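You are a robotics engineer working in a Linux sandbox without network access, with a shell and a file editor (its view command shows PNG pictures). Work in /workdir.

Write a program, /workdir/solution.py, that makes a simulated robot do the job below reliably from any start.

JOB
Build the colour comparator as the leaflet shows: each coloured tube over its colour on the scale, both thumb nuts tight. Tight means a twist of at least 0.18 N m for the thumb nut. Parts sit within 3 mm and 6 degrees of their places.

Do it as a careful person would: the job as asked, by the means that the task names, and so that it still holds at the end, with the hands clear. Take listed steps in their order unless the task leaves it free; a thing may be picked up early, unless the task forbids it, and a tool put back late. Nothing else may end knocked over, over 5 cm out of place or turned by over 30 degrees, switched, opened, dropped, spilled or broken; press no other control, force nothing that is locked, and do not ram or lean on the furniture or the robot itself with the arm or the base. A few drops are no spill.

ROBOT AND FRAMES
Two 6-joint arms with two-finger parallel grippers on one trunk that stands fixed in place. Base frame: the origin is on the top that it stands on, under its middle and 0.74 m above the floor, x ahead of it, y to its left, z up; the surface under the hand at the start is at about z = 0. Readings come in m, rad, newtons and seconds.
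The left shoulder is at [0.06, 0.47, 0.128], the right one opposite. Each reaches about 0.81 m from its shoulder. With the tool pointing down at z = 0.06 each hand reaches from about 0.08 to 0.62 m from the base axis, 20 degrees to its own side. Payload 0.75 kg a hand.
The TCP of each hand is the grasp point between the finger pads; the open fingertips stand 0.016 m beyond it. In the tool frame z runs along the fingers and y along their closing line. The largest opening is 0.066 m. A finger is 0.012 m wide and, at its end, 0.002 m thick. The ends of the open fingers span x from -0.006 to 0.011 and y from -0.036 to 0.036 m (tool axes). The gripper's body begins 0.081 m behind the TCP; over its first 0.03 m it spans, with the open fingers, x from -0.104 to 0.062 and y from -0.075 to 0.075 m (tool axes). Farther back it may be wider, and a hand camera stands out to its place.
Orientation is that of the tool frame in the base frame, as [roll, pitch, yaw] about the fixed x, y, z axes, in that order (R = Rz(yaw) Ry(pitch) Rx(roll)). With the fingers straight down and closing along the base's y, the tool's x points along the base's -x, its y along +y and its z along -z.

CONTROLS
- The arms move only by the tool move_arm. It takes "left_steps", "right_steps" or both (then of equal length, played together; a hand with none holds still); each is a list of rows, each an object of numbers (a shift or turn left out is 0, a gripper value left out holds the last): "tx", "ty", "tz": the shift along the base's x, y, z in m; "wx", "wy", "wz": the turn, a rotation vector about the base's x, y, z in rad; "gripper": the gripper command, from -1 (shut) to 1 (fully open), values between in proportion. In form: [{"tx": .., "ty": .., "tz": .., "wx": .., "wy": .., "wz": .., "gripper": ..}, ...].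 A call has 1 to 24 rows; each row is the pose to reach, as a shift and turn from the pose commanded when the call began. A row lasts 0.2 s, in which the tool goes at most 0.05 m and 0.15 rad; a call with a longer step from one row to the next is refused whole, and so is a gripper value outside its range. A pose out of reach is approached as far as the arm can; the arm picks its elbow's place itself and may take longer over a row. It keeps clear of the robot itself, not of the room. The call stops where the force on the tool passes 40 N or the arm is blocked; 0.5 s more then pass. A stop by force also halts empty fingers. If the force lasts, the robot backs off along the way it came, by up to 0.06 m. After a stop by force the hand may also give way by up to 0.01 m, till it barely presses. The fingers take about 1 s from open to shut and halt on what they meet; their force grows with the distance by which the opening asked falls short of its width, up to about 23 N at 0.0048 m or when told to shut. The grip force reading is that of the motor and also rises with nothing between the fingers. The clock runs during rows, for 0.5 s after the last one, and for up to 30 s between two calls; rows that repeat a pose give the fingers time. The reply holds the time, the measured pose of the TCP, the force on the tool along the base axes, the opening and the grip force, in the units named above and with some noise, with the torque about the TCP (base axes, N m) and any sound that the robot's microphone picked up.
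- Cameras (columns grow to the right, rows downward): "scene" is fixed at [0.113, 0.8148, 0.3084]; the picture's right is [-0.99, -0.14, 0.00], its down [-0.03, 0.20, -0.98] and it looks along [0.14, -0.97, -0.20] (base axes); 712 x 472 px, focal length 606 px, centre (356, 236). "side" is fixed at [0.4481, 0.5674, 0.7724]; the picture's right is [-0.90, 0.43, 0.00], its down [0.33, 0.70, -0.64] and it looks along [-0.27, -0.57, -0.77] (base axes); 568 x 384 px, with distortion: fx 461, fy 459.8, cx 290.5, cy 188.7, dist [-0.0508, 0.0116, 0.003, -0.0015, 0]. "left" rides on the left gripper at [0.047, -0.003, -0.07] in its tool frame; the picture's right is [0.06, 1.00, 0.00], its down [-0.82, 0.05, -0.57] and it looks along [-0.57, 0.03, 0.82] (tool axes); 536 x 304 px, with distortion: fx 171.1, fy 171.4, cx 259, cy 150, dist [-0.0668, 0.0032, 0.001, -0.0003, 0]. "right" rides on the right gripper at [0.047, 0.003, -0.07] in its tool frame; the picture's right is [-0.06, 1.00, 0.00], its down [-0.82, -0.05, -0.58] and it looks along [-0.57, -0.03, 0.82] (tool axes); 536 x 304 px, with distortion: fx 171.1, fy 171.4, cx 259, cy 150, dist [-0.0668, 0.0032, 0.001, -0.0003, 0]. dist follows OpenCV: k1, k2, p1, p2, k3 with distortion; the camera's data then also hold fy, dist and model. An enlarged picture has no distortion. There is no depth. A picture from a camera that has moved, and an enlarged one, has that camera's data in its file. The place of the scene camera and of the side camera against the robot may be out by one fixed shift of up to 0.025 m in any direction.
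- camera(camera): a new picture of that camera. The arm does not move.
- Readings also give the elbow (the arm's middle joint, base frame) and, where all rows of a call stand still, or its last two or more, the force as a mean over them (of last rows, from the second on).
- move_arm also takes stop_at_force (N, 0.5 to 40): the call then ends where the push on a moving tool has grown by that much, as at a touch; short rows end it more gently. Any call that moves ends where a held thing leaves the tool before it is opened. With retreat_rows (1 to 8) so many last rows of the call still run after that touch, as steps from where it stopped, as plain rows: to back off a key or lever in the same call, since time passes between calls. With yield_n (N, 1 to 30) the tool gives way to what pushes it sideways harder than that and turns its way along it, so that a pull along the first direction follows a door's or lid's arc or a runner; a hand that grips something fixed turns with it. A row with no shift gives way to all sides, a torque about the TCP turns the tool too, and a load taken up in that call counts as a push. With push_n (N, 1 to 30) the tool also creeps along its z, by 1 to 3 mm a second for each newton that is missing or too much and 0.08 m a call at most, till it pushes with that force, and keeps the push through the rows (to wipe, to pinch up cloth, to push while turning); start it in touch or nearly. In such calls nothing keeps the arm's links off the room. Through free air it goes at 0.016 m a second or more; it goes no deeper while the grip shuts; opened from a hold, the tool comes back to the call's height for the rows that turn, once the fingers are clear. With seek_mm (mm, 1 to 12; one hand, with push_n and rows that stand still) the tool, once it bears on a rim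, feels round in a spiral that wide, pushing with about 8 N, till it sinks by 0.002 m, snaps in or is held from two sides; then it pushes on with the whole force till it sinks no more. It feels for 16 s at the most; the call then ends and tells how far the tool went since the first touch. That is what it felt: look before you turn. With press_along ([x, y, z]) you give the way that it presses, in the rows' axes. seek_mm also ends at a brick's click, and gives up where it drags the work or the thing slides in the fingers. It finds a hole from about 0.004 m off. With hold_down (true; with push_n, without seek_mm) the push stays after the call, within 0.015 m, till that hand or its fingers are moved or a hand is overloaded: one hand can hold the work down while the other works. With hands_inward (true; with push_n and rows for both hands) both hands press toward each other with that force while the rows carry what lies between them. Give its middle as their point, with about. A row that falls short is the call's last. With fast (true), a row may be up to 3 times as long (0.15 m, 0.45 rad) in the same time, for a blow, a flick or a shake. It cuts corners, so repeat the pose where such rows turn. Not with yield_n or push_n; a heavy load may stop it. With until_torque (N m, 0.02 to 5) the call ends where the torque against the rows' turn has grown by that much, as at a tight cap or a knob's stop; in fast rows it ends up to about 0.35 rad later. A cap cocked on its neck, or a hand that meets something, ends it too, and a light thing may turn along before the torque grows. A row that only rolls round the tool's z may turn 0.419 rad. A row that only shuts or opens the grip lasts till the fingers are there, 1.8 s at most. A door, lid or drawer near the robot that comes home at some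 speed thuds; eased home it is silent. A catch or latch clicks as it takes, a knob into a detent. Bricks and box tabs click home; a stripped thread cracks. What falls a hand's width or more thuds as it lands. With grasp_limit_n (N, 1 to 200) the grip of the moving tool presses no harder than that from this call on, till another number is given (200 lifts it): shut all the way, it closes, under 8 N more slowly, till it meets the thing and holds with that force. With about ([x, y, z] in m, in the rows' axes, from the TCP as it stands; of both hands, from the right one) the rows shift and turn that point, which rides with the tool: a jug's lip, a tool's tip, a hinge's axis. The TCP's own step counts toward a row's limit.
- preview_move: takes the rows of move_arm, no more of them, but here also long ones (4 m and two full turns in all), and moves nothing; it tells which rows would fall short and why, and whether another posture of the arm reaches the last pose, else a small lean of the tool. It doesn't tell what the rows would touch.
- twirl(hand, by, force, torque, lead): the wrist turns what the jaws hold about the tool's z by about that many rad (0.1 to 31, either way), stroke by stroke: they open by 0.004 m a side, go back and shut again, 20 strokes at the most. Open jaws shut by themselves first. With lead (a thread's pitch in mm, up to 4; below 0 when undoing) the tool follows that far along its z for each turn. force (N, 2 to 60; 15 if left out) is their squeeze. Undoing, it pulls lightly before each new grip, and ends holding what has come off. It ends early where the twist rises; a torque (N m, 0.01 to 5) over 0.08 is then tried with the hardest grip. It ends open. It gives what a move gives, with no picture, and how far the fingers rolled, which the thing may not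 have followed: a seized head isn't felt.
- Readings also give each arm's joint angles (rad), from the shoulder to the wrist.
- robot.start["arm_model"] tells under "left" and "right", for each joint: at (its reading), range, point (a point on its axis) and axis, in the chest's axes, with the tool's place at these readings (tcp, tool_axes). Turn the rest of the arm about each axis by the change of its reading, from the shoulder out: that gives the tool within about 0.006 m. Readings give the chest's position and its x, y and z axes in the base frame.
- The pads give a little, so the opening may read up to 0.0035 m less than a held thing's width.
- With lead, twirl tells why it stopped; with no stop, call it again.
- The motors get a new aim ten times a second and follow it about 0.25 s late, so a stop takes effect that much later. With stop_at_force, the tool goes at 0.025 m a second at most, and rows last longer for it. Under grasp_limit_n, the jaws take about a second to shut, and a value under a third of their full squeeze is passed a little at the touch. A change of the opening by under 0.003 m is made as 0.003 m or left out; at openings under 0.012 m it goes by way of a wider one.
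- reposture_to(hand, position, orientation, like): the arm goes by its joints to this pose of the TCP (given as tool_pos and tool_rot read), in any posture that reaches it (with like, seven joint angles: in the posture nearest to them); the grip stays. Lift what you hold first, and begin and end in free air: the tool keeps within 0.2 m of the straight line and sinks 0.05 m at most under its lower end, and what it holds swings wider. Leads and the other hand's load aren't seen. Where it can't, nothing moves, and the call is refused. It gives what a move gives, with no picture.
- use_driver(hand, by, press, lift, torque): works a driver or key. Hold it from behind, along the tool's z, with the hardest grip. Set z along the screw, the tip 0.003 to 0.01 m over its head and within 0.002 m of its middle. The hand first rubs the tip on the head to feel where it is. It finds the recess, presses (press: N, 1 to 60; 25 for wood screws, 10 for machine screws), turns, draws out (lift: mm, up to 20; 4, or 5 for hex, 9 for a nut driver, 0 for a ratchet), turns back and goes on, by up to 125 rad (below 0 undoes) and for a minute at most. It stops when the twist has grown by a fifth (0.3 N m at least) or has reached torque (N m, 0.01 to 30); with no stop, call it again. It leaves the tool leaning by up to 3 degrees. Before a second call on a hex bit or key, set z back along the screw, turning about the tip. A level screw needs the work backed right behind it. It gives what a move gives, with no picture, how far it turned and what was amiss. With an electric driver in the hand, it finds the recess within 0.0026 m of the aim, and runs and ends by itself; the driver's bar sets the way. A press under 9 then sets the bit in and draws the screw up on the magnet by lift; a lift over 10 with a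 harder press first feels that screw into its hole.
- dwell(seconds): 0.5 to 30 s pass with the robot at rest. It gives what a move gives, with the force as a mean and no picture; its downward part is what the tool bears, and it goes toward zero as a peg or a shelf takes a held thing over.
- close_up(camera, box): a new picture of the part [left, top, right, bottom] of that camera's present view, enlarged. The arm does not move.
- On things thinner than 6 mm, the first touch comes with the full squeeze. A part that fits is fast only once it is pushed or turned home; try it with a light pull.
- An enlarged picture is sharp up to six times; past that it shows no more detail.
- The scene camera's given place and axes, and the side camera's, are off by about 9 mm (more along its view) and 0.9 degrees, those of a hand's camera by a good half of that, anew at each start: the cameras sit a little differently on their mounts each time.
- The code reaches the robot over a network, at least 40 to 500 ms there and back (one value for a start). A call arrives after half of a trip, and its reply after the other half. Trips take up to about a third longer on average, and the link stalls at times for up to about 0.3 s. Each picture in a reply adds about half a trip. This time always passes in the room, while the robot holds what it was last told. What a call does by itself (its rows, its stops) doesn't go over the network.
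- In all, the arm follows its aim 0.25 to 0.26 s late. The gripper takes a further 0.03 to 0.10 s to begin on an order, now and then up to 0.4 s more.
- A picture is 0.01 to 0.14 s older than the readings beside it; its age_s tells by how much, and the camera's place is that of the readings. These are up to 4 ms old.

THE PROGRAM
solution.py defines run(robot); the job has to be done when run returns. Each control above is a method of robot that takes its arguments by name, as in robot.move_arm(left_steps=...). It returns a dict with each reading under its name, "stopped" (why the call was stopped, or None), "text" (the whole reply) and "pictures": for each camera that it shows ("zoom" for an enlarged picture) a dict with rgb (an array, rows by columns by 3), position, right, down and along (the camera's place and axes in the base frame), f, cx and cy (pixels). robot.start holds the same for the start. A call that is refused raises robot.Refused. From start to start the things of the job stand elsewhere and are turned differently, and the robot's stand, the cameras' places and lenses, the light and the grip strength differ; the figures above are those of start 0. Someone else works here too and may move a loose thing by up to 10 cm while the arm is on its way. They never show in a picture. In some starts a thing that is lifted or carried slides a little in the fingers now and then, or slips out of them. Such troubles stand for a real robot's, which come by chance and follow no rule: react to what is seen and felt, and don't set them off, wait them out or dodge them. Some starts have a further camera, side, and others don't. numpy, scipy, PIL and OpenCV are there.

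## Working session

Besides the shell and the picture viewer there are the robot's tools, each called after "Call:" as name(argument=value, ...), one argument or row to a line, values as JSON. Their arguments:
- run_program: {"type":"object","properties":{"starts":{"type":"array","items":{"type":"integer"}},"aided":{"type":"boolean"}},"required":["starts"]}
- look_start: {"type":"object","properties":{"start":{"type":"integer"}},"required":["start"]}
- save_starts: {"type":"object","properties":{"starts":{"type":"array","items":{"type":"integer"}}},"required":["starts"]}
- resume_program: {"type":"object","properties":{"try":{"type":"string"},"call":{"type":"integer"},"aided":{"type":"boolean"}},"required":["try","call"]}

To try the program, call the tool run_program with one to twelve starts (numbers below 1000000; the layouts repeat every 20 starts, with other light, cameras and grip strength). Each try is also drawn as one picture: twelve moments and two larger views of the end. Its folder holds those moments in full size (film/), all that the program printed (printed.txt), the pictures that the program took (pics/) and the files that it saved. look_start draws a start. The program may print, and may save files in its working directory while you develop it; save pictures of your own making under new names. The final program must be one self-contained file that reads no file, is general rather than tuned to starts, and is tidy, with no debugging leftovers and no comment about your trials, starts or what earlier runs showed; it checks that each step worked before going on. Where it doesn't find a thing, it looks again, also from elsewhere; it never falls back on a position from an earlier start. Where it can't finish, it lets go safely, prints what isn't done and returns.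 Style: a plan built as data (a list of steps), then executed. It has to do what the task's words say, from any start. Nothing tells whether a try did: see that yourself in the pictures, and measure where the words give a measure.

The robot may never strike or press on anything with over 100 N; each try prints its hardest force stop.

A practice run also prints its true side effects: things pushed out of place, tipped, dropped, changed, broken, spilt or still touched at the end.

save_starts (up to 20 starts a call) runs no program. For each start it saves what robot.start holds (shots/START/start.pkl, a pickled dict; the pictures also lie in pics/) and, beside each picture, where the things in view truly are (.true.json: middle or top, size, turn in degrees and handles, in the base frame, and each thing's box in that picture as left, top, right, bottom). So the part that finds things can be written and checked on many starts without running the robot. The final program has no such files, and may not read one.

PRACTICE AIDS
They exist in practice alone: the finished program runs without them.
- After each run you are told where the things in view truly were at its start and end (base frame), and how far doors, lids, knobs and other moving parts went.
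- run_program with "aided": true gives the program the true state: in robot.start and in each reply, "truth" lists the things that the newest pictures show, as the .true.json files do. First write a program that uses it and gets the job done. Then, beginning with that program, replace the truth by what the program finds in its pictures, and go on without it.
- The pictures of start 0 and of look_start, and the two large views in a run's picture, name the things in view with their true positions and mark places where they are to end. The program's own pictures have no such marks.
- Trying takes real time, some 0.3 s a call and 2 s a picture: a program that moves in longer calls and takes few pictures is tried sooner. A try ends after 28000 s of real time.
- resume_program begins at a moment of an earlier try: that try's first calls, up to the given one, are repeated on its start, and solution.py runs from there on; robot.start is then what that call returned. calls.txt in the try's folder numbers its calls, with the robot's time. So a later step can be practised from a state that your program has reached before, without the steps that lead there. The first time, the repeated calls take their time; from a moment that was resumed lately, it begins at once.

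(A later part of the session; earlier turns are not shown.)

```bash
cd /workdir && cat src/c_filter.py src/c_parts.py src/d_arm.py
```

```text
# ---------------------------------------------------------------- estimation

class Filter:
    """One Kalman filter over the errors of the arms and cameras and the poses of all things."""

    def __init__(self):
        self.state, self.cov = np.zeros(0), np.zeros((0, 0))

    def reserve(self, sigmas):
        first = len(self.state)
        self.state = np.r_[self.state, np.zeros(len(sigmas))]
        self.cov = np.pad(self.cov, (0, len(sigmas)))
        slots = slice(first, len(self.state))
        self.blur(slots, sigmas)
        return slots

    def blur(self, slots, sigmas, keep=1.0):
        """Keep only a share of what is known about these states, and add noise: sigmas, or a root of its covariance."""
        root = np.diag(sigmas) if np.ndim(sigmas) == 1 else sigmas
        self.state[slots] *= keep
        self.cov[slots, :] *= keep
        self.cov[:, slots] *= keep
        self.cov[slots, slots] += root @ root.T

    def mix(self, slots, rows):
        """Replace these states by new ones that depend on them, or on all states, by rows."""
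        change = np.eye(len(self.state))
        change[slots, slots if rows.shape[1] == 6 else slice(None)] = rows
        self.cov = change @ self.cov @ change.T

    def predict(self, observer, frames):
        """Poses of the frames in the observer's axes, and their Jacobian."""
        eye, eye_jacobian = observer.locate()
        poses, jacobians = [], []
        for frame in frames:
            place, jacobian = frame.locate()
            poses.append(inv(eye) @ place)
            jacobians.append(jacobian - adjoint(inv(poses[-1])) @ eye_jacobian)
        return poses, np.vstack(jacobians)

    def update(self, observer, frames, seen, info, pull, noise):
        """Fuse relative poses whose cost about seen is  twist' info twist / 2 - pull' twist."""
        prior = self.state.copy()
        for _ in range(3):
            poses, jacobian = self.predict(observer, frames)
            gap = np.concatenate([to_twist(inv(a) @ b) for a, b in zip(poses, seen)])
            spread = jacobian @ self.cov @ jacobian.T + np.diag(np.square(noise))
            gain = self.cov @ jacobian.T @ np.linalg.inv(np.eye(len(gap)) + info @ spread)
            self.state = prior + gain @ (pull + info @ (gap + jacobian @ (self.state - prior)))
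        self.cov -= gain @ info @ jacobian @ self.cov
        self.cov = (self.cov + self.cov.T) / 2


def spread_of(shifts, turns):
    """Six standard deviations from mm and degrees, each one number or three."""
    return np.r_[np.broadcast_to(shifts, 3) * MM, np.broadcast_to(turns, 3) * DEG]


class Frame:
    """An estimated pose that rides on its parent, or stands in the base frame."""

    def __init__(self, estimator, parent, local, sigmas=None, shape=None, name=""):
        self.filter, self.parent, self.local, self.shape, self.name = estimator, parent, local, shape, name
        self.slots = None if sigmas is None else estimator.reserve(sigmas)

    def relative(self):
        return self.local if self.slots is None else self.local @ from_twist(self.filter.state[self.slots])

    def pose(self):
        return self.relative() if self.parent is None else self.parent.pose() @ self.relative()

    def position(self, point=(0, 0, 0)):
        return apply(self.pose(), np.array(point) * MM)

    def locate(self):
        place, jacobian = self.relative(), np.zeros((6, len(self.filter.state)))
        if self.parent is not None:
            above, jacobian = self.parent.locate()
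            place, jacobian = above @ place, adjoint(inv(place)) @ jacobian
        if self.slots is not None:
            jacobian[:, self.slots] += np.eye(6)
        return place, jacobian

    def blur(self, sigmas):
        self.local, self.filter.state[self.slots] = self.relative(), 0
        self.filter.blur(self.slots, sigmas)

    def put(self, parent, local, sigmas):
        """Forget the pose and begin anew."""
        self.parent, self.local = parent, local
        self.filter.blur(self.slots, sigmas, keep=0)

    def attach(self, parent):
        """Ride on another frame from now on, with all that is known so far."""
        (self.local,), jacobian = self.filter.predict(parent, [self])
        self.filter.mix(self.slots, jacobian)
        self.filter.state[self.slots] = 0
        self.parent = parent

    def rides_on(self, other):
        return self is other or self.parent is not None and self.parent.rides_on(other)


# ---------------------------------------------------------------- parts and their seats

PAD = np.array([2, 0, 8]) * MM
FINGER_END = np.array([(-1, 0, 16), (9, 0, 16)]) * MM


@dataclass(frozen=True, eq=False)
class Kind:
    """How one kind of part is handled; lengths in mm, angles in degrees. Spots (x, y, z, radius) are what
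    a camera enlarges; tilts and offsets along x make up the grasps."""

    shape: Shape
    width: float
    opening: float
    tip_height: float
    spins: int
    spots: tuple
    tilts: tuple = (0,)
    offsets: tuple = (0,)

    def fills(self, gap):
        """Whether this reading of the opening fits a part of this kind between the pads, which give a little."""
        return max(self.width - 4.5, 0.7) < gap / MM < self.width + 1

    @property
    def round(self):
        return self.spins > 2

    @property
    def seated(self):
        """How well a seat tells the pose of the part."""
        return spread_of(1, (1.5, 1.5, 0.3) if self.round else (1.5, 0.3, 0.3))

    def symmetries(self):
        return pose(turn(2, np.arange(self.spins) * 2 * np.pi / self.spins))

    def grasps(self):
        """Tool poses in the part's axes and how awkward each is, the easiest first."""
        yaw, tilt, offset = grid((0, np.pi) if self.spins == 1 else (0,), self.tilts, self.offsets)
        rotation = pointing(yaw, tilt * DEG)
        lowest = ((FINGER_END - PAD) @ rotation[:, 2].T).min(0)
        tools = pose(rotation, np.c_[offset * MM, 0 * offset, self.tip_height * MM - lowest] - rotation @ PAD)
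        costs = np.square(tilt / 35) + np.square(offset / 35)
        order = np.argsort(costs, kind="stable")
        return tools[order], costs[order]


TUBE = Kind(tube_shape(TUBE_LENGTH), 16, 34, 54, 24, ((0, 0, 5, 20), (0, 0, 60, 18)), (0, 15, 30, 45))
CELL = Kind(tube_shape(CELL_LENGTH), 16, 34, 100, 24, ((0, 0, 5, 20), (0, 0, 108, 18)), (0, 15, 30, 45, 55))
SCREEN = Kind(screen_shape(), 3, 26, 37, 2, ((-108, 0, 20, 40), (108, 0, 20, 40), (0, 0, 30, 45)),
              (-10, 0, 10, 20, 30, 40, 50), (-70, -50, -25, 0, 25, 50, 70))
BAR = Kind(bar_shape(), 30, 50, -4, 1, ((-STUD_X, 0, 4, 25), (STUD_X, 0, 4, 25), (84, 0, 8, 35)),
           (-10, 0, 10, 20, 30, 40), (-50, -25, 0, 25, 50))
NUT = Kind(nut_shape(), 26, 46, 3.5, 24, ((0, 0, 10, 22),), (0, 15, 30, 45))


@dataclass(frozen=True)
class Entry:
    """A way into a seat. Each stage is (x, y, z, tip) in mm and degrees: where the leading end, half a span
    from the part's middle, lies from its seated place, and by how much the other end is raised. At the gate
    the part must be within the tolerance; inside, it has stuck if it stays more than lag above a stage."""

    above: tuple
    hover: tuple
    gate: tuple
    inside: tuple
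    tolerance: float
    lag: float = 5.5
    watched: bool = True
    span: float = 0
    play: float = 2.7

    def pose(self, stage, lead):
        x, y, z, tip = stage
        end = lead * self.span / 2 * MM
        return shift(end + lead * x * MM, y * MM, z * MM) @ pose(turn(1, lead * tip * DEG)) @ shift(-end)


POCKET = Entry((0, 0, 78, 0), (0, 0, 48, 0), (0, 0, 38, 0), ((0, 0, 25, 0),), 1.2, watched=False)
BAR_HOLE = Entry((0, 0, 102, 0), (0, 0, 94, 0), (0, 0, 84, 0), ((0, 0, 69, 0), (0, 0, 24, 0)), 1.3)
SLOT = Entry((-15, 10, 56, 6), (-15, 2, 46, 6), (-15, 2, 38, 6),
             ((-15, 2, 24, 6), (-15, -1.7, 23, 6), (0.3, -1.5, 22, 6), (1, -1.3, 20, 0)), 1.8, 7.5, span=230)
STUDS = Entry((0, 0, 36, 2.2), (0, 0, 34, 2.2), (0, 0, 25, 2.2), ((0, 0, 15, 2.2), (0, 0, 8, 0.5)), 0.9, 4.8, span=2 * STUD_X)
THREAD = Entry((0, 0, 22, 0), (0, 0, 20, 0), (0, 0, 11, 0), ((0, 0, 5, 0), (0, 0, 1, 0)), 1.0, 4.5)
RACK_HOLE = Entry((0, 0, 50, 0), (0, 0, 34, 0), (0, 0, 26, 0), ((0, 0, 13, 0),), 1.3)
CLIPS = Entry((0, 0, 36, 2), (0, 0, 30, 2), (0, 0, 20, 2), ((0, 0, 10, 2), (0, 0, 5, 0)), 0.9, 4.8, span=180)
FLAT = Entry((0, 0, 35, 0), (0, 0, 25, 0), (0, 0, 8, 0), (), 5, watched=False, play=10)


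@dataclass(frozen=True, eq=False)
class Seat:
    """Where a part stands or is to stand: a pose on a holder, or on the bench if there is none."""

    holder: Frame
    local: np.ndarray
    entry: Entry

    @classmethod
    def on(cls, holder, position, entry):
        return cls(holder, shift(*np.array(position) * MM), entry)

    def pose(self):
        return self.local if self.holder is None else self.holder.pose() @ self.local

    def holds(self, part):
        off = inv(self.pose()) @ part.pose()
        return max(np.hypot(*off[:2, 3]), off[2, 3], -off[2, 3] / 2) < self.entry.play * MM and lean(off) < 5 * DEG


class Part(Frame):
    """A loose part of the kit; seat is where it stands, or last stood."""

    def __init__(self, estimator, name, kind, seat, sigmas):
        super().__init__(estimator, seat.holder, seat.local, sigmas, kind.shape, name)
        self.kind, self.seat = kind, seat

    def spots(self):
        return [(self.position(spot[:3]), spot[3] * MM) for spot in self.kind.spots]

    def with_holder(self):
        return [self] if self.parent is None else [self.parent, self]

    def settle(self, seat):
        self.seat = seat
        self.put(seat.holder, seat.local, self.kind.seated)

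    def spin(self, symmetry):
        """Name the part's axes anew, by a turn that leaves its shape as it is."""
        self.blur(np.zeros(6))
        self.filter.mix(self.slots, adjoint(inv(symmetry)))
        self.local = self.local @ symmetry

    def pad_noise(self, shifts, turns):
        """Noise of a held part that slides and turns about the pads, given in tool axes."""
        return adjoint(inv(self.relative()) @ shift(*PAD)) * spread_of(shifts, turns)


# ---------------------------------------------------------------- arms

JOINTS = [0, 1, 3, 4, 5, 6]
FULL_GAP = 66 * MM


class Trouble(Exception):
    """Something did not work out as planned."""


class NoWay(Trouble):
    """An arm has stayed where it was, for want of a free way."""


def likeness(joints, postures):
    """A penalty for each row of joint angles that is near one of these postures."""
    return sum(3 * np.exp(-np.square(joints - q).sum(1) / 1.5) for q in postures)


class Kinematics:
    """Closed-form kinematics of one arm; its joint angles are signed so that both arms are alike."""

    MASSES = ((1, 0.8, 0.7), (2, 0.32, 0.5), (2, 0.41, 0.85), (4, 0.12, 0.35), (5, 0.6, 0.5))

    def __init__(self, model, chest):
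        points = np.array(model["point"])[JOINTS] + chest
        side = np.sign(model["axis"][0][2])
        self.signs = np.array([side, 1, 1, side, 1, side])
        self.limits = np.array(model["range"])[JOINTS]
        angles = np.array(model["at"])[JOINTS] * self.signs
        self.shoulder = points[1]
        upper = turn(2, -angles[0]) @ (points[2] - points[1])
        self.upper, self.crank = np.linalg.norm(upper), np.arctan2(upper[0], upper[2]) - angles[1]
        self.forearm = np.linalg.norm(points[4] - points[2])
        self.hand = np.linalg.norm(np.array(model["tcp"]) + chest - points[4])

    def links(self, q):
        """Poses of the upper arm, the forearm and the tool."""
        q = np.moveaxis(q, -1, 0)
        upper = pose(turn(2, q[0]) @ turn(1, q[1] + self.crank), self.shoulder)
        forearm = upper @ pose(turn(1, q[2] - self.crank), (0, 0, self.upper))
        wrist = pose(turn(2, q[3]) @ turn(1, q[4]) @ turn(2, q[5]), (0, 0, self.forearm))
        return upper, forearm, forearm @ wrist @ shift(z=self.hand)

    def forward(self, q):
        return self.links(q)[2]

    def inverse(self, tool):
        """Joint angles for tool poses, and how much room is left to the ends of reach and range (rad)."""
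        wrist = tool[..., :3, 3] - self.hand * tool[..., :3, 2] - self.shoulder
        out, span = np.hypot(wrist[..., 0], wrist[..., 1]), np.linalg.norm(wrist, axis=-1)
        cosine = (span ** 2 - self.upper ** 2 - self.forearm ** 2) / (2 * self.upper * self.forearm)
        bend = np.arccos(np.clip(cosine, -1, 1))
        waist = np.arctan2(wrist[..., 1], wrist[..., 0])
        slope = np.arctan2(out, wrist[..., 2]) - np.arctan2(self.forearm * np.sin(bend),
                                                           self.upper + self.forearm * np.cos(bend))
        rest = turn(1, -slope - bend) @ turn(2, -waist) @ tool[..., :3, :3]
        q = np.stack([waist, slope - self.crank, bend + self.crank,
                      np.arctan2(rest[..., 1, 2], rest[..., 0, 2]), np.arccos(np.clip(rest[..., 2, 2], -1, 1)),
                      np.arctan2(rest[..., 2, 1], -rest[..., 2, 0])], -1)
        room = np.minimum(q - self.limits[:, 0], self.limits[:, 1] - q).min(-1)
        return q, np.min([room, bend - 0.12, q[..., 4] - 0.3, 1.9 - np.abs(q[..., 3]), out * 5 - 0.4], 0)

    def axes(self, q):
        """The tool pose, and a point and the direction of each joint's axis."""
        upper, forearm, tool = self.links(q)
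        wrist = apply(forearm, (0, 0, self.forearm))
        pitch = forearm[:3, :3] @ turn(2, q[3])[:, 1]
        return (tool, np.array([self.shoulder, self.shoulder, forearm[:3, 3], wrist, wrist, wrist]),
                np.array([(0, 0, 1), upper[:3, 1], upper[:3, 1], forearm[:3, 2], pitch, tool[:3, 2]]))

    def jacobian(self, q):
        """Twist of the tool, in its own axes, for a turn of each joint."""
        tool, points, axes = self.axes(q)
        return np.vstack([(np.cross(axes, tool[:3, 3] - points) @ tool[:3, :3]).T, (axes @ tool[:3, :3]).T])

    def gravity(self, q):
        """Torque of the arm's weight about each joint."""
        tool, points, axes = self.axes(q)
        spans = {1: points[1:3], 2: points[2:4], 4: (points[4], tool[:3, 3]), 5: (points[4], apply(tool, (-0.024, 0, 0)))}
        torque = np.zeros(6)
        for joint, mass, share in self.MASSES:
            centre = spans[joint][0] + share * (spans[joint][1] - spans[joint][0])
            arm, axis = centre - points[:joint + 1], axes[:joint + 1]
            torque[:joint + 1] += 9.81 * mass * (axis[:, 1] * arm[:, 0] - axis[:, 0] * arm[:, 1])
        return torque


class Arm(Frame):
    """An arm: as a frame it is the true tool pose, estimated from the joint readings and their errors."""

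    SAG = 2.4e-3
    FRICTION = np.array([2, 13, 9, 3, 6, 5]) * 1e-3
    WANDER = np.array([0.8, 1.5, 1.5, 2, 2.5, 2]) * 1e-3

    def __init__(self, robot, estimator, name):
        start = robot.start
        foot = Frame(estimator, None, np.eye(4), spread_of(0.5, (0.15, 0.15, 0.05)))
        super().__init__(estimator, foot, np.eye(4), shape=palm_shape(), name=name)
        self.robot = robot
        self.kin = Kinematics(start["arm_model"][name], np.round(start["chest position"], 3))
        self.offsets = estimator.reserve(np.array([10, 12, 12, 20, 40, 40]) * 1e-3)
        self.give = estimator.reserve(np.array([0, 2, 4, 10, 12, 5]) * 1e-3)
        self.wander = estimator.reserve(self.WANDER)
        self.fingers = [Frame(estimator, self, np.eye(4), shape=finger_shape(side), name="finger") for side in (-1, 1)]
        self.limbs = [Frame(estimator, None, np.eye(4), shape=link_shape(300, 35), name="limb") for _ in range(2)]
        self.q = self.load = self.gap = self.held = self.partner = None
        self.shunned = []
        self.read(start)
        mount = inv(self.kin.forward(self.q)) @ camera_pose(start["pictures"][name])
        self.camera = Frame(estimator, self, mount, spread_of((4, 4, 7), 0.45))
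        self.aim = self.q - self.SAG * self.load
        self.trail = np.array([self.FRICTION, -self.FRICTION])

    def body(self):
        return [self, *self.fingers, *self.limbs]

    def errors(self, load):
        state = self.filter.state
        return state[self.offsets] + state[self.give] * load + state[self.wander]

    def joints(self):
        return self.q + self.errors(self.load)

    def relative(self):
        return self.kin.forward(self.joints())

    def camera_at(self, q):
        """The true pose of the hand camera at other readings of the joints."""
        return self.parent.pose() @ self.kin.forward(q + self.errors(self.kin.gravity(q))) @ self.camera.relative()

    def locate(self):
        place, jacobian = super().locate()
        joints = self.kin.jacobian(self.joints())
        jacobian[:, self.offsets] = jacobian[:, self.wander] = joints
        jacobian[:, self.give] = joints * self.load
        return place, jacobian

    def read(self, reply):
        roll, pitch, yaw = reply[self.name + "_tool_rot"]
        self.stand_at(pose(turn(2, yaw) @ turn(1, pitch) @ turn(0, roll), reply[self.name + "_tool_pos"]))
        self.gap = reply[self.name + "_finger_gap"]
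        for side, finger in zip((-1, 1), self.fingers):
            finger.local = shift(y=side * self.gap / 2)

    def read_both(self, reply):
        """An arm at rest creeps, so its readings count as well."""
        self.read(reply)
        self.partner.read(reply)

    def stand_at(self, reading):
        q = self.kin.inverse(reading)[0]
        if self.q is not None:
            keep = np.exp(-np.linalg.norm(q - self.q) / 0.6)
            self.filter.blur(self.wander, self.WANDER * np.sqrt(1 - keep ** 2), keep)
        self.q, self.load = q, self.kin.gravity(q)
        for limb, place in zip(self.limbs, self.kin.links(q)):
            limb.local = place

    def solve(self, tools):
        """True joint angles for true tool poses, with the room left."""
        return self.kin.inverse(inv(self.parent.pose()) @ tools)

    def aims_for(self, tools):
        """Joint commands that bring the true tool along these poses, despite sag and friction."""
        aims, goals, at = [], [], self.q
        trail = self.q - self.aim - self.SAG * self.load
        for q in self.solve(tools)[0]:
            load = self.kin.gravity(q)
            goal = q - self.errors(load)
            moves = np.abs(goal - at) > 1e-3
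            trail = np.where(moves, np.where(goal > at, self.trail[1], self.trail[0]), trail)
            at = np.where(moves, goal, at)
            aims.append(at - self.SAG * load - trail)
            goals.append(at)
        return np.array(aims), np.array(goals)

    def steps(self, aims, gap=None):
        """The argument of a call that leads through these joint commands."""
        begin, rows = self.kin.forward(self.aim), []
        for tool in self.kin.forward(aims):
            step = np.r_[tool[:3, 3] - begin[:3, 3], rotation_vector(tool[:3, :3] @ begin[:3, :3].T)]
            rows.append(dict(zip(("tx", "ty", "tz", "wx", "wy", "wz"), step.tolist())))
            if gap is not None:
                rows[-1]["gripper"] = float(np.clip(2 * gap / FULL_GAP - 1, -1, 1))
        return {self.name + "_steps": rows}

    def accepts(self, tools):
        """Whether the robot's own guard would let the arm pass along these true tool poses."""
        tools = tools[np.unique(np.linspace(len(tools) - 1, 0, 24).astype(int))]
        with suppress(self.robot.Refused):
            return "would meet" not in self.robot.preview_move(**self.steps(self.aims_for(tools)[0]))["text"]
        return True

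    def send(self, aims, gap=None, **options):
        reply = self.robot.move_arm(**self.steps(aims, gap), **options)
        self.aim = aims[-1]
        self.read_both(reply)
        return reply

    def follow(self, tools, speed=0.2, rest=0, free=True):
        """Move along true tool poses, easing in and out. In free air, learn how the joints trail."""
        aims, goals = self.aims_for(np.reshape(tools, (-1, 4, 4)))
        aims, goals = np.vstack([self.aim, aims]), np.vstack([self.q, goals])
        places = self.kin.forward(aims)
        steps = [max(np.linalg.norm(twist[:3]), 0.3 * np.linalg.norm(twist[3:]), 0.25 * np.abs(change).max(), 1e-6)
                 for twist, change in zip(map(to_twist, inv(places[:-1]) @ places[1:]), np.diff(aims, axis=0))]
        way = np.r_[0, np.cumsum(steps)]
        count = int(way[-1] / (0.2 * speed)) + 1
        pace = np.minimum(np.minimum(np.arange(count + 2) + 1.5, np.arange(count + 2)[::-1] + 0.7) / 3, 1)
        pace = pace if count > 2 else np.ones(count)
        marks = np.r_[np.cumsum(pace) / pace.sum(), np.ones(rest)] * way[-1]
        rows = np.transpose([np.interp(marks, way, column) for column in aims.T])
        for first in range(0, len(rows), 24):
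            reply = self.send(rows[first:first + 24])
            if reply["stopped"] or "out of reach" in reply["text"]:
                self.shunned.append(goals[-1])
                note(reply["text"].split("out of reach")[-1][:150])
                self.synchronise()
                raise Trouble(f"the {self.name} arm did not get through: {reply['stopped'] or 'out of reach'}")
        if free:
            self.learn_trail(goals)

    def slide(self, tool, speed, free=False):
        self.follow(straight(self.pose(), tool), speed, rest=1, free=free)

    def learn_trail(self, goals):
        trail = self.q - self.aim - self.SAG * self.load
        for joint, column in enumerate(goals.T):
            earlier = column[np.abs(column - column[-1]) > 4e-3]
            if len(earlier):
                forward = int(column[-1] > earlier[-1])
                self.trail[forward, joint] += 0.35 * np.clip(trail[joint] - self.trail[forward, joint], -0.01, 0.01)

    def take_up_slack(self):
        """After a call that chose its own end, take the command to lie where the arm rests."""
        self.aim = self.q - self.SAG * self.load

    def synchronise(self):
        """In free air, give the present pose as an absolute command, so that the command is known again."""
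        self.take_up_slack()
        tool = self.kin.forward(self.aim)
        angles = [np.arctan2(tool[2, 1], tool[2, 2]), -np.arcsin(tool[2, 0]), heading(tool)]
        like = np.insert(self.q * self.kin.signs, 2, 0)
        with suppress(self.robot.Refused):
            self.read_both(self.robot.reposture_to(hand=self.name, position=tool[:3, 3].tolist(),
                                                   orientation=[float(a) for a in angles], like=like.tolist()))

    def relax(self):
        """Take the allowance for friction out of the command, so that shaking does not make the arm creep."""
        self.send(np.tile(self.q - self.SAG * self.load, (2, 1)))

    def grip(self, gap, **options):
        self.send(np.tile(self.aim, (2, 1)), gap, **options)

    def roll(self, angle, step, **options):
        """Turn only the last joint to this angle, by at most step a row. Returns the last reply."""
        count = int(abs(angle - self.aim[5]) / step) + 1
        aims = np.tile(self.aim, (count, 1))
        aims[:, 5] = np.linspace(self.aim[5], angle, count + 1)[1:]
        for first in range(0, count, 24):
            reply = self.send(aims[first:first + 24], **options)
            if reply["stopped"]:
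                self.take_up_slack()
                break
        return reply
```

```bash
cd /workdir && cat src/e_vision.py src/f_scene.py
```

```text
# ---------------------------------------------------------------- pictures

def camera_pose(picture):
    u, _, v = np.linalg.svd(np.c_[picture["right"], picture["down"], picture["along"]])
    return pose(u @ v, picture["position"])


class View:
    """One picture with its lens; points are given in the camera's axes."""

    def __init__(self, picture):
        self.image = picture["rgb"].astype(np.float32)
        self.size = np.array(self.image.shape[1::-1])
        self.focal = np.array([picture["f"], picture.get("fy", picture["f"])])
        self.centre = np.array([picture["cx"], picture["cy"]]) - 0.5
        self.dist = np.array(picture["dist"]) if "dist" in picture else np.zeros(5)

    def project(self, points):
        x, y = np.moveaxis(points[..., :2] / np.maximum(points[..., 2:], 1e-3), -1, 0)
        k1, k2, p1, p2, k3 = self.dist
        square = np.minimum(x * x + y * y, 9)
        gain = 1 + square * (k1 + square * (k2 + square * k3))
        bent = [x * gain + 2 * p1 * x * y + p2 * (square + 2 * x * x), y * gain + p1 * (square + 2 * y * y) + 2 * p2 * x * y]
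        return np.stack(bent, -1) * self.focal + self.centre

    def shows(self, points, border=3):
        pixels = self.project(points)
        return ((points[..., 2] > 0.02) & (np.linalg.norm(points[..., :2], axis=-1) < 2.4 * points[..., 2])
                & (pixels > border).all(-1) & (pixels < self.size - 1 - border).all(-1))

    def sample(self, pixels):
        return cv2.remap(self.image, pixels.astype(np.float32), None, cv2.INTER_LINEAR, borderMode=cv2.BORDER_REPLICATE)

    def strongest_colour(self, points):
        """Hue in degrees and saturation at that one of the points which is most colourful."""
        colours = self.sample(self.project(points)[None])[0] * self.shows(points)[:, None]
        return cv2.cvtColor(colours[None], cv2.COLOR_RGB2HSV)[0, np.ptp(colours, axis=1).argmax(), :2]

    def zoom_box(self, point, radius):
        """The box that shows a ball about a point as large as stays sharp."""
        rim = self.project(point + radius * np.array([(1, 0, 0), (-1, 0, 0), (0, 1, 0), (0, -1, 0)]))
        half = self.size / 2 * np.clip((np.ptp(rim, axis=0) / self.size).max(), 1 / 6, 0.7)
        middle = np.clip(rim.mean(0) + 0.5, half, self.size - half)
        return np.r_[middle - half, middle + half].tolist()

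    def nearest_edges(self, pixels, normals, reach):
        """Offset along each normal to the likeliest edge within reach, and its strength (0 for none)."""
        span = np.ceil(reach.max()) + 1.5
        steps = np.arange(-span, span + 0.1, 0.5)
        line = pixels[:, None] + steps[:, None] * normals[:, None]
        sideways = 1.5 * (normals[:, ::-1] * (1, -1))[:, None]
        profile = (self.sample(line - sideways) + self.sample(line) + self.sample(line + sideways)) / 3
        slope = np.linalg.norm(profile[:, 3:] - profile[:, :-3], axis=2)
        level = (profile[:, 4:-1] + profile[:, 1:-4]).mean(2) / 2
        before, peak, after = slope[:, :-2], slope[:, 1:-1], slope[:, 2:]
        offset = steps[2:-3] + 0.25 + 0.25 * (before - after) / np.minimum(before - 2 * peak + after, -1e-6)
        found = (peak > before) & (peak >= after) & (peak > 7) & (np.abs(offset) < reach[:, None])
        contrast = np.where(found, peak / (level + 30), 0)
        offset = np.where(found, offset, 0)
        merit = np.sqrt(np.minimum(contrast, 0.5)) * np.exp(-np.square(offset / reach[:, None]))
        best = np.arange(len(pixels)), merit.argmax(1)
        return offset[best], np.minimum(contrast[best] / 0.15, 1)

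    def edge_rows(self, place, points, tangents):
        """For edge points of a thing at place: pixels, normals, pixels per twist, and tolerance in pixels."""
        inside = self.shows(apply(place, points))
        points, tangents = points[inside], tangents[inside]
        local = apply(place, points)
        pixels = self.project(local)
        rates = np.stack([self.project(local + 1e-5 * axis) - pixels for axis in place[:3, :3].T], -1) / 1e-5
        normals = (rates @ tangents[..., None])[:, ::-1, 0] * (1, -1)
        normals /= np.linalg.norm(normals, axis=1, keepdims=True) + 1e-9
        gain = (normals[:, None] @ rates)[:, 0]
        tolerance = np.maximum(0.7, 0.25 * MM * np.linalg.norm(gain, axis=1))
        return pixels, normals, np.c_[gain, np.cross(points, gain)], tolerance


def name_colours(samples):
    """For each colour's name the index of the sample (hue, saturation) that shows it, or None if one is missing."""
    hue, saturation = np.transpose(samples)
    miss = np.abs(wrap((hue - np.array(list(HUES.values()))[:, None]) * DEG)) / DEG + 200 * (saturation < 0.2)
    names, picks = linear_sum_assignment(miss - 30 * saturation)
    return dict(zip(HUES, picks)) if miss[names, picks].max() < 30 else None


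def unhidden(points, seen, places, grow=0.7 * MM):
    """Narrow the mask seen to the points that no frame hides; points and places are in the camera's axes."""
    rays = points / np.linalg.norm(points, axis=1, keepdims=True)
    for frame, place in places.items():
        margin = grow if frame.slots is not None else grow + 0.8 * MM
        centre, radius = apply(place, frame.shape.centre), frame.shape.radius + 2 * margin
        near = np.flatnonzero(seen & (centre @ centre - np.square(np.maximum(rays @ centre, 0)) < radius ** 2))
        if len(near):
            back = inv(place)
            seen[near] = ~frame.shape.hides(back[:3, 3], apply(back, points[near]), margin)
    return seen


def unhidden_edges(frame, places):
    """Edge points of a frame that nothing hides; places holds every frame's pose in the camera's axes."""
    eye = inv(places[frame])[:3, 3]
    points, tangents = frame.shape.edges(eye)
    others = {other: place for other, place in places.items() if other is not frame}
    seen = unhidden(apply(places[frame], points), ~frame.shape.hides(eye, points, -0.3 * MM), others)
    return points[seen], tangents[seen]


class EdgeFit:
    """Fits the edges of some frames to views taken from one place, starting from the filter's belief."""

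    def __init__(self, views, frames, places, spread):
        self.views, self.frames, self.places, self.spread = views, frames, places, spread
        self.blocks = [slice(6 * k, 6 * k + 6) for k in range(len(frames))]

    def poses(self, twists):
        return [self.places[frame] @ from_twist(twists[block]) for frame, block in zip(self.frames, self.blocks)]

    def edges(self, twists):
        places = dict(self.places)
        for frame, place in zip(self.frames, self.poses(twists)):
            correction = place @ inv(self.places[frame])
            places.update({other: correction @ before for other, before in self.places.items()
                           if other is frame or other.rides_on(frame) and other not in self.frames})
        return [unhidden_edges(frame, places) for frame in self.frames]

    def match(self, place, edges, spread):
        """Rows, offsets, strengths and reaches of one frame's edge points, all in units of their tolerance."""
        found = [np.zeros((0, 9))]
        for view in self.views:
            pixels, normals, rows, tolerance = view.edge_rows(place, *edges)
            reach = np.maximum(2.5 * np.sqrt((rows @ spread * rows).sum(1)), 2.5 * tolerance)
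            if len(rows) and (view is self.views[0] or np.median(reach) < 14):
                reach = np.minimum(reach, 16)
                offset, strength = view.nearest_edges(pixels, normals, reach)
                found.append(np.c_[rows / tolerance[:, None], offset / tolerance, strength, reach / tolerance])
        found = np.vstack(found)
        return found[:, :6], *found[:, 6:].T

    def settle(self, twists, edges, shares):
        """Match and solve by turns, while the search narrows to these shares of the prior spread."""
        size = len(twists)
        for share in shares:
            matches = [self.match(place, found, share ** 2 * self.spread[block, block])
                       for place, found, block in zip(self.poses(twists), edges, self.blocks)]
            step = np.zeros(size)
            for _ in range(4):
                info, pull = np.zeros((size, size)), np.zeros(size)
                for (rows, offset, strength, reach), block in zip(matches, self.blocks):
                    weight = strength / (1 + np.square((offset - rows @ step[block]) / (0.3 * reach)))
                    info[block, block], pull[block] = rows.T * weight @ rows, rows.T @ (weight * offset)
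                step = self.spread @ np.linalg.solve(np.eye(size) + info @ self.spread, pull + info @ twists) - twists
            twists = twists + step
        agreement = [self.agreement(rows, (np.abs(offset - rows @ step[block]) < 1) & (strength > 0), block)
                     for (rows, offset, strength, _), block in zip(matches, self.blocks)]
        return twists, info, pull - info @ step, np.array(agreement)

    def agreement(self, rows, fits, block):
        """Share of the edge points that fit, overall and in the worst direction, and the number in view."""
        if len(rows) < 8:
            return 0, 0, len(rows)
        floor = np.diag(spread_of(0.3, 0.3) ** -2.0) + np.linalg.inv(self.spread[block, block])
        worst = np.linalg.eigvals(np.linalg.solve(rows.T @ rows + floor, rows[fits].T @ rows[fits] + floor)).real.min()
        return fits.mean(), worst, len(rows)

    def solve(self, tries, random):
        """The best of several starts: poses, their information and pull, and the agreement of each frame."""
        best, merit = None, -1
        root = np.linalg.cholesky(self.spread)
        for attempt in range(tries):
            twists = root @ random.normal(size=len(root)) * (0.9 if attempt else 0)
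            edges = [(points[::2], tangents[::2]) for points, tangents in self.edges(twists)]
            twists, _, _, agreement = self.settle(twists, edges, (1, 1, 0.6, 0.4, 0.25, 0.15, 0.08, 0))
            judged = agreement[agreement[:, 2] >= 8]
            if judged[:, :2].sum() > merit:
                best, merit = twists, judged[:, :2].sum()
            if (judged[:, :2] > (0.75, 0.55)).all():
                break
        twists, info, pull, agreement = self.settle(best, self.edges(best), (0.1, 0.03, 0, 0))
        return self.poses(twists), info, pull, agreement


# ---------------------------------------------------------------- the scene: looking and moving

def wrist_coordinates(kin, tool):
    """Distance, bearing and height of the wrist, and the tool's yaw from that bearing, its tilt and its roll."""
    x, y, z = tool[:3, 3] - kin.hand * tool[:3, 2] - kin.shoulder
    upright = tool[:3, :3] @ turn(1, np.pi)
    return np.array([np.hypot(x, y), np.arctan2(y, x), z, wrap(heading(upright) - np.arctan2(y, x)),
                     np.arcsin(upright[2, 0]), np.arctan2(upright[2, 1], upright[2, 2])])


def tools_at(kin, coordinates):
    out, bearing, height, yaw, tilt, roll = np.moveaxis(coordinates, -1, 0)
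    rotation = turn(2, bearing + yaw) @ turn(1, -tilt) @ turn(0, roll) @ turn(1, np.pi)
    wrist = np.stack([out * np.cos(bearing), out * np.sin(bearing), height], -1) + kin.shoulder
    return pose(rotation, wrist + kin.hand * rotation[..., 2])


class Scene:
    """What is known of the bench, and the looks and moves that use and improve it."""

    PICTURE_NOISE = spread_of(0.12, 0.08)
    TRANSIT_MARGIN, ARM_MARGIN = 14 * MM, 15 * MM

    def __init__(self, robot):
        self.robot, self.filter, self.random = robot, Filter(), np.random.default_rng(0)
        self.arms = self.left, self.right = [Arm(robot, self.filter, name) for name in ("left", "right")]
        self.left.partner, self.right.partner = self.right, self.left
        self.lenses = {arm: View(robot.start["pictures"][arm.name]) for arm in self.arms}
        self.things, self.lost, self.doubted = [], [], []
        self.stand = self.fixture(stand_shape([arm.kin.shoulder for arm in self.arms]))
        self.low_air = self.fixture(boxes_shape(((-50, 600), (-600, 600), (0, 130))))
        self.background = self.fixture(boxes_shape(((410, 900), (-900, 900), (0, 270))))

    def fixture(self, shape):
        return Frame(self.filter, None, np.eye(4), shape=shape)

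    def add(self, name, shape):
        self.things.append(Frame(self.filter, None, np.eye(4), np.zeros(6), shape, name))
        return self.things[-1]

    def add_part(self, name, kind, seat, sigmas):
        self.things.append(Part(self.filter, name, kind, seat, sigmas))
        return self.things[-1]

    def riders(self, holder):
        """The holder, if it is a thing, and all things that move with it."""
        return [thing for thing in self.things if thing.rides_on(holder)]

    def located(self):
        return [thing for thing in self.things if not any(thing.rides_on(lost) for lost in self.lost)]

    def surroundings(self, arm):
        """Everything with a shape that does not move with this arm."""
        return [thing for thing in self.located() if not thing.rides_on(arm)] + [self.stand] + arm.partner.body()

    def keep_out(self):
        """Zones that the arms stay out of: the back of the bench, and the low air while a thing may be anywhere."""
        return [self.background, self.low_air] if self.lost or self.doubted else [self.background]

    # -- looking

    def places_from(self, arm, tool=None):
        """Poses of all shapes in the axes of this arm's camera, now or with its tool at another pose."""
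        back = inv((arm.pose() if tool is None else tool) @ arm.camera.relative())
        return {**self.foreground(arm), **{frame: back @ frame.pose() for frame in self.surroundings(arm)}}

    def foreground(self, arm):
        """Poses of the fingers and of what they hold, in the axes of their camera."""
        back = inv(arm.camera.pose())
        return {frame: back @ frame.pose() for frame in arm.fingers + self.riders(arm)}

    def photograph(self, arm, spots=()):
        """A picture from a hand, and an enlarged one of each spot (centre, radius) that is in view."""
        views = [View(self.robot.camera(camera=arm.name)["pictures"][arm.name])]
        for centre, radius in spots:
            centre = apply(inv(arm.camera.pose()), centre)
            if views[0].shows(centre, -10):
                box = views[0].zoom_box(centre, radius)
                views.append(View(self.robot.close_up(camera=arm.name, box=box)["pictures"]["zoom"]))
        return views

    def fit(self, arm, views, frames, tries):
        _, jacobian = self.filter.predict(arm.camera, frames)
        spread = jacobian @ self.filter.cov @ jacobian.T + np.diag(np.tile(self.PICTURE_NOISE, len(frames)) ** 2)
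        return EdgeFit(views, frames, self.places_from(arm), spread).solve(tries, self.random)

    def register(self, arm, views, frames, tries=4, share=0.5):
        """Fit frames to the views and fuse those of which at least this share of the edges agrees. Returns those."""
        while frames:
            seen, info, pull, agreement = self.fit(arm, views, frames, tries)
            merit = np.minimum(agreement[:, 0] / share, agreement[:, 1] / 0.15)
            if merit.min() >= 1:
                self.filter.update(arm.camera, frames, seen, info, pull, np.tile(self.PICTURE_NOISE, len(frames)))
                break
            frames = [frame for frame, value in zip(frames, merit) if value > merit.min()]
        return frames

    def look(self, arm, frames, spots=(), **options):
        return self.register(arm, self.photograph(arm, spots), frames, **options)

    def viewpoints(self, arm, target, distances):
        """Reachable tool poses from which the camera sees the target past the fingertips."""
        yaw, tilt, distance, slant = grid(np.arange(-180, 180, 24) * DEG, np.arange(-20, 81, 20) * DEG,
                                          distances, np.array([8, 24]) * DEG)
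        rotation = pointing(yaw, tilt)
        sight = np.c_[-np.sin(slant), 0 * slant, np.cos(slant)] * distance[:, None] + arm.camera.relative()[:3, 3]
        tools = pose(rotation, target - (rotation @ sight[..., None])[..., 0])
        return tools[arm.solve(tools)[1] > 0.12]

    def view_merit(self, arm, tool, frames):
        """How well a picture from this tool pose would fix the poses of the frames."""
        places, merit = self.places_from(arm, tool), 0
        scale = np.diag(spread_of(1, 0.5))
        for frame in frames:
            _, _, rows, tolerance = self.lenses[arm].edge_rows(places[frame], *unhidden_edges(frame, places))
            rows = rows / tolerance[:, None] @ scale
            doubt = np.diag(np.linalg.inv(np.eye(6) + rows.T @ rows))
            merit -= np.log(doubt[:2].sum() if isinstance(frame, Part) and frame.kind.round else doubt.sum())
        return merit

    def go_to_view(self, arm, target, frames, distances=(0.17, 0.23, 0.3), unlike=(), side=(0, 0, 0)):
        """Move to a good place to see the frames from: toward this side of them, in no posture like those in unlike."""
        def facing(tools):
            sight = apply(tools, arm.camera.relative()[:3, 3]) - target
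            return sight @ side / np.linalg.norm(sight, axis=1)

        tools = self.viewpoints(arm, target, distances)
        tools = tools[np.argsort(0.05 * self.random.random(len(tools)) - facing(tools))[:300]]
        tools = tools[self.clearance(arm, tools) > 20 * MM][:90]
        if arm.partner.held:
            tools = tools[self.clearance(arm, shift(z=0.05) @ tools) > 20 * MM]
        merit = np.array([self.view_merit(arm, tool, frames) for tool in tools]) + 15 * facing(tools)
        joints = arm.solve(tools)[0]
        merit -= 0.12 * np.abs(joints - arm.q).max(-1, initial=0) + likeness(joints, [*unlike, *arm.shunned])
        self.go_to_any(arm, tools[np.argsort(-merit)], rest=2)

    # -- moving

    def clearance(self, arm, tools, gap=None, carrying=None, ignore=()):
        """Spare distance of the arm from everything else with its tool at each pose; at most 0.04 m."""
        if not len(tools):
            return np.zeros(0)
        gap = arm.gap if gap is None else gap
        if carrying is None:
            carrying = [(arm.held, arm.held.relative())] if arm.held else []
        parts = [(arm.shape.skin, 6 * MM)] + [(finger.shape.skin + (0, side * gap / 2, 0), 0)
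                                              for side, finger in zip((-1, 1), arm.fingers)]
        parts += [(apply(local, thing.shape.skin), 0) for thing, local in carrying]
        upper, forearm, _ = arm.kin.links(arm.solve(tools)[0])
        bone = np.c_[np.zeros((11, 2)), np.linspace(0, 0.3, 11)]
        points = np.concatenate([apply(tools, np.vstack([skin for skin, _ in parts])),
                                 apply(forearm, bone), apply(upper, bone[8:])], 1)
        padding = np.concatenate([np.full(len(skin), pad) for skin, pad in parts] + [np.full(14, 50 * MM)])
        spare = np.minimum((points[..., 2] - padding).min(1), 0.04)
        low, high = points.min(1) - 0.11, points.max(1) + 0.11
        for frame in self.surroundings(arm) + self.keep_out():
            if frame in ignore or any(frame is thing for thing, _ in carrying):
                continue
            place = frame.pose()
            corners = apply(place, frame.shape.corners)
            near = np.flatnonzero((low < corners.max(0)).all(1) & (high > corners.min(0)).all(1))
            if len(near):
                local = apply(inv(place), points[near].reshape(-1, 3))
                pads = np.tile(padding, len(near)) + self.ARM_MARGIN * (frame in arm.partner.body())
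                rows = np.repeat(near, len(padding))
                beyond = np.maximum(frame.shape.low - local, local - frame.shape.high)
                close = np.maximum(np.maximum(beyond[:, 0], beyond[:, 1]), beyond[:, 2]) - pads < spare[rows]
                if close.any():
                    np.minimum.at(spare, rows[close], frame.shape.distance(local[close]) - pads[close])
        return spare

    def route(self, arm, goal):
        """Tool poses along a free way to the goal, or None."""
        kin, start = arm.kin, arm.pose()
        first, last = wrist_coordinates(kin, start), wrist_coordinates(kin, goal)
        ignore = [self.low_air] if self.clearance(arm, start[None]) < 0 else []
        ends = self.clearance(arm, np.array([start, goal]), ignore=ignore)

        def raised(point, height, pull):
            out = min(point[0] - pull, np.sqrt(max((kin.upper + kin.forearm - 0.012) ** 2 - height ** 2, 0)))
            return np.r_[max(out, min(point[0], 0.2)), point[1], height, point[3:]]

        top = max(first[2], last[2])
        options = [[]] + [[raised(first, top + rise, pull), raised(last, top + rise, pull)]
                          for pull in (0, 0.08, 0.18, -0.07) for rise in (0, 0.025, 0.06, 0.1, 0.16)]
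        for _ in range(25):
            rise, pull = self.random.uniform((0, -0.08), (0.2, 0.2))
            middle = (first + last) / 2 * (1, 1, 1, 1, self.random.uniform(), 1)
            middle += self.random.normal(size=6) * (0.05, 0.3, 0, 0.5, 0, 0)
            options.append([raised(first, first[2] + rise / 2, pull / 2), raised(middle, top + rise, pull),
                            raised(last, last[2] + rise / 2, pull / 2)])
        for vias in options:
            corners = np.array([first, *vias, last])
            way = np.r_[0, np.cumsum(np.linalg.norm(np.diff(corners, axis=0) * (1, 0.5, 1, 0.15, 0.25, 0.25), axis=1) + 1e-6)]
            marks = np.linspace(0, way[-1], int(way[-1] / 0.015) + 2)[1:]
            tools = tools_at(kin, np.transpose([np.interp(marks, way, column) for column in corners.T]))
            joints, room = arm.solve(np.vstack([[start], tools]))
            if room.min() < min(0.02, room[0] - 0.01) or np.abs(np.diff(joints, axis=0)).max() > 0.4:
                continue
            away = np.array([marks, way[-1] - marks])
            needed = (np.minimum(ends, 8 * MM)[:, None] - 2 * MM + 0.2 * (away - 0.06).clip(0)).min(0)
            needed = np.minimum(needed, self.TRANSIT_MARGIN)
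            if all((self.clearance(arm, tools[k::3], ignore=ignore) >= needed[k::3]).all() for k in range(3)):
                return tools
        return None

    def go_to_any(self, arm, goals, rest=0, depth=0):
        """Go to the first goal that has a free way, with room to sink on by depth. Returns its index."""
        for index, goal in enumerate(goals[:8]):
            tools = self.route(arm, goal)
            if tools is not None and arm.accepts(np.vstack([tools, [shift(z=-depth) @ goal]])):
                arm.follow(tools, rest=rest)
                return index
            note('no way', tools is not None and 'refused')
            arm.shunned.append(arm.solve(goal)[0])
        raise NoWay(f"the {arm.name} arm found no free way")

    def go_to(self, arm, goal, rest=0):
        self.go_to_any(arm, [goal], rest)

    def park(self, arm):
        """Draw an arm back to its own side, high above the bench."""
        side = np.sign(arm.kin.shoulder[1])
        goals = tools_at(arm.kin, np.array([(out, -side * bearing, 0.34, 0, 0, 0)
                                            for out, bearing in ((0.24, 0.25), (0.2, 0.6), (0.2, 0))]))
        if np.linalg.norm(goals[0, :3, 3] - arm.position()) > 0.03:
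            self.go_to_any(arm, goals[self.clearance(arm, goals) > 20 * MM])

    def make_way(self, arm):
        """Park the other arm; if this one stands in its way, draw this one back first."""
        try:
            self.park(arm.partner)
        except Trouble:
            self.park(arm)
            self.park(arm.partner)

    def stand_back(self):
        self.make_way(self.left)
        self.park(self.left)
```

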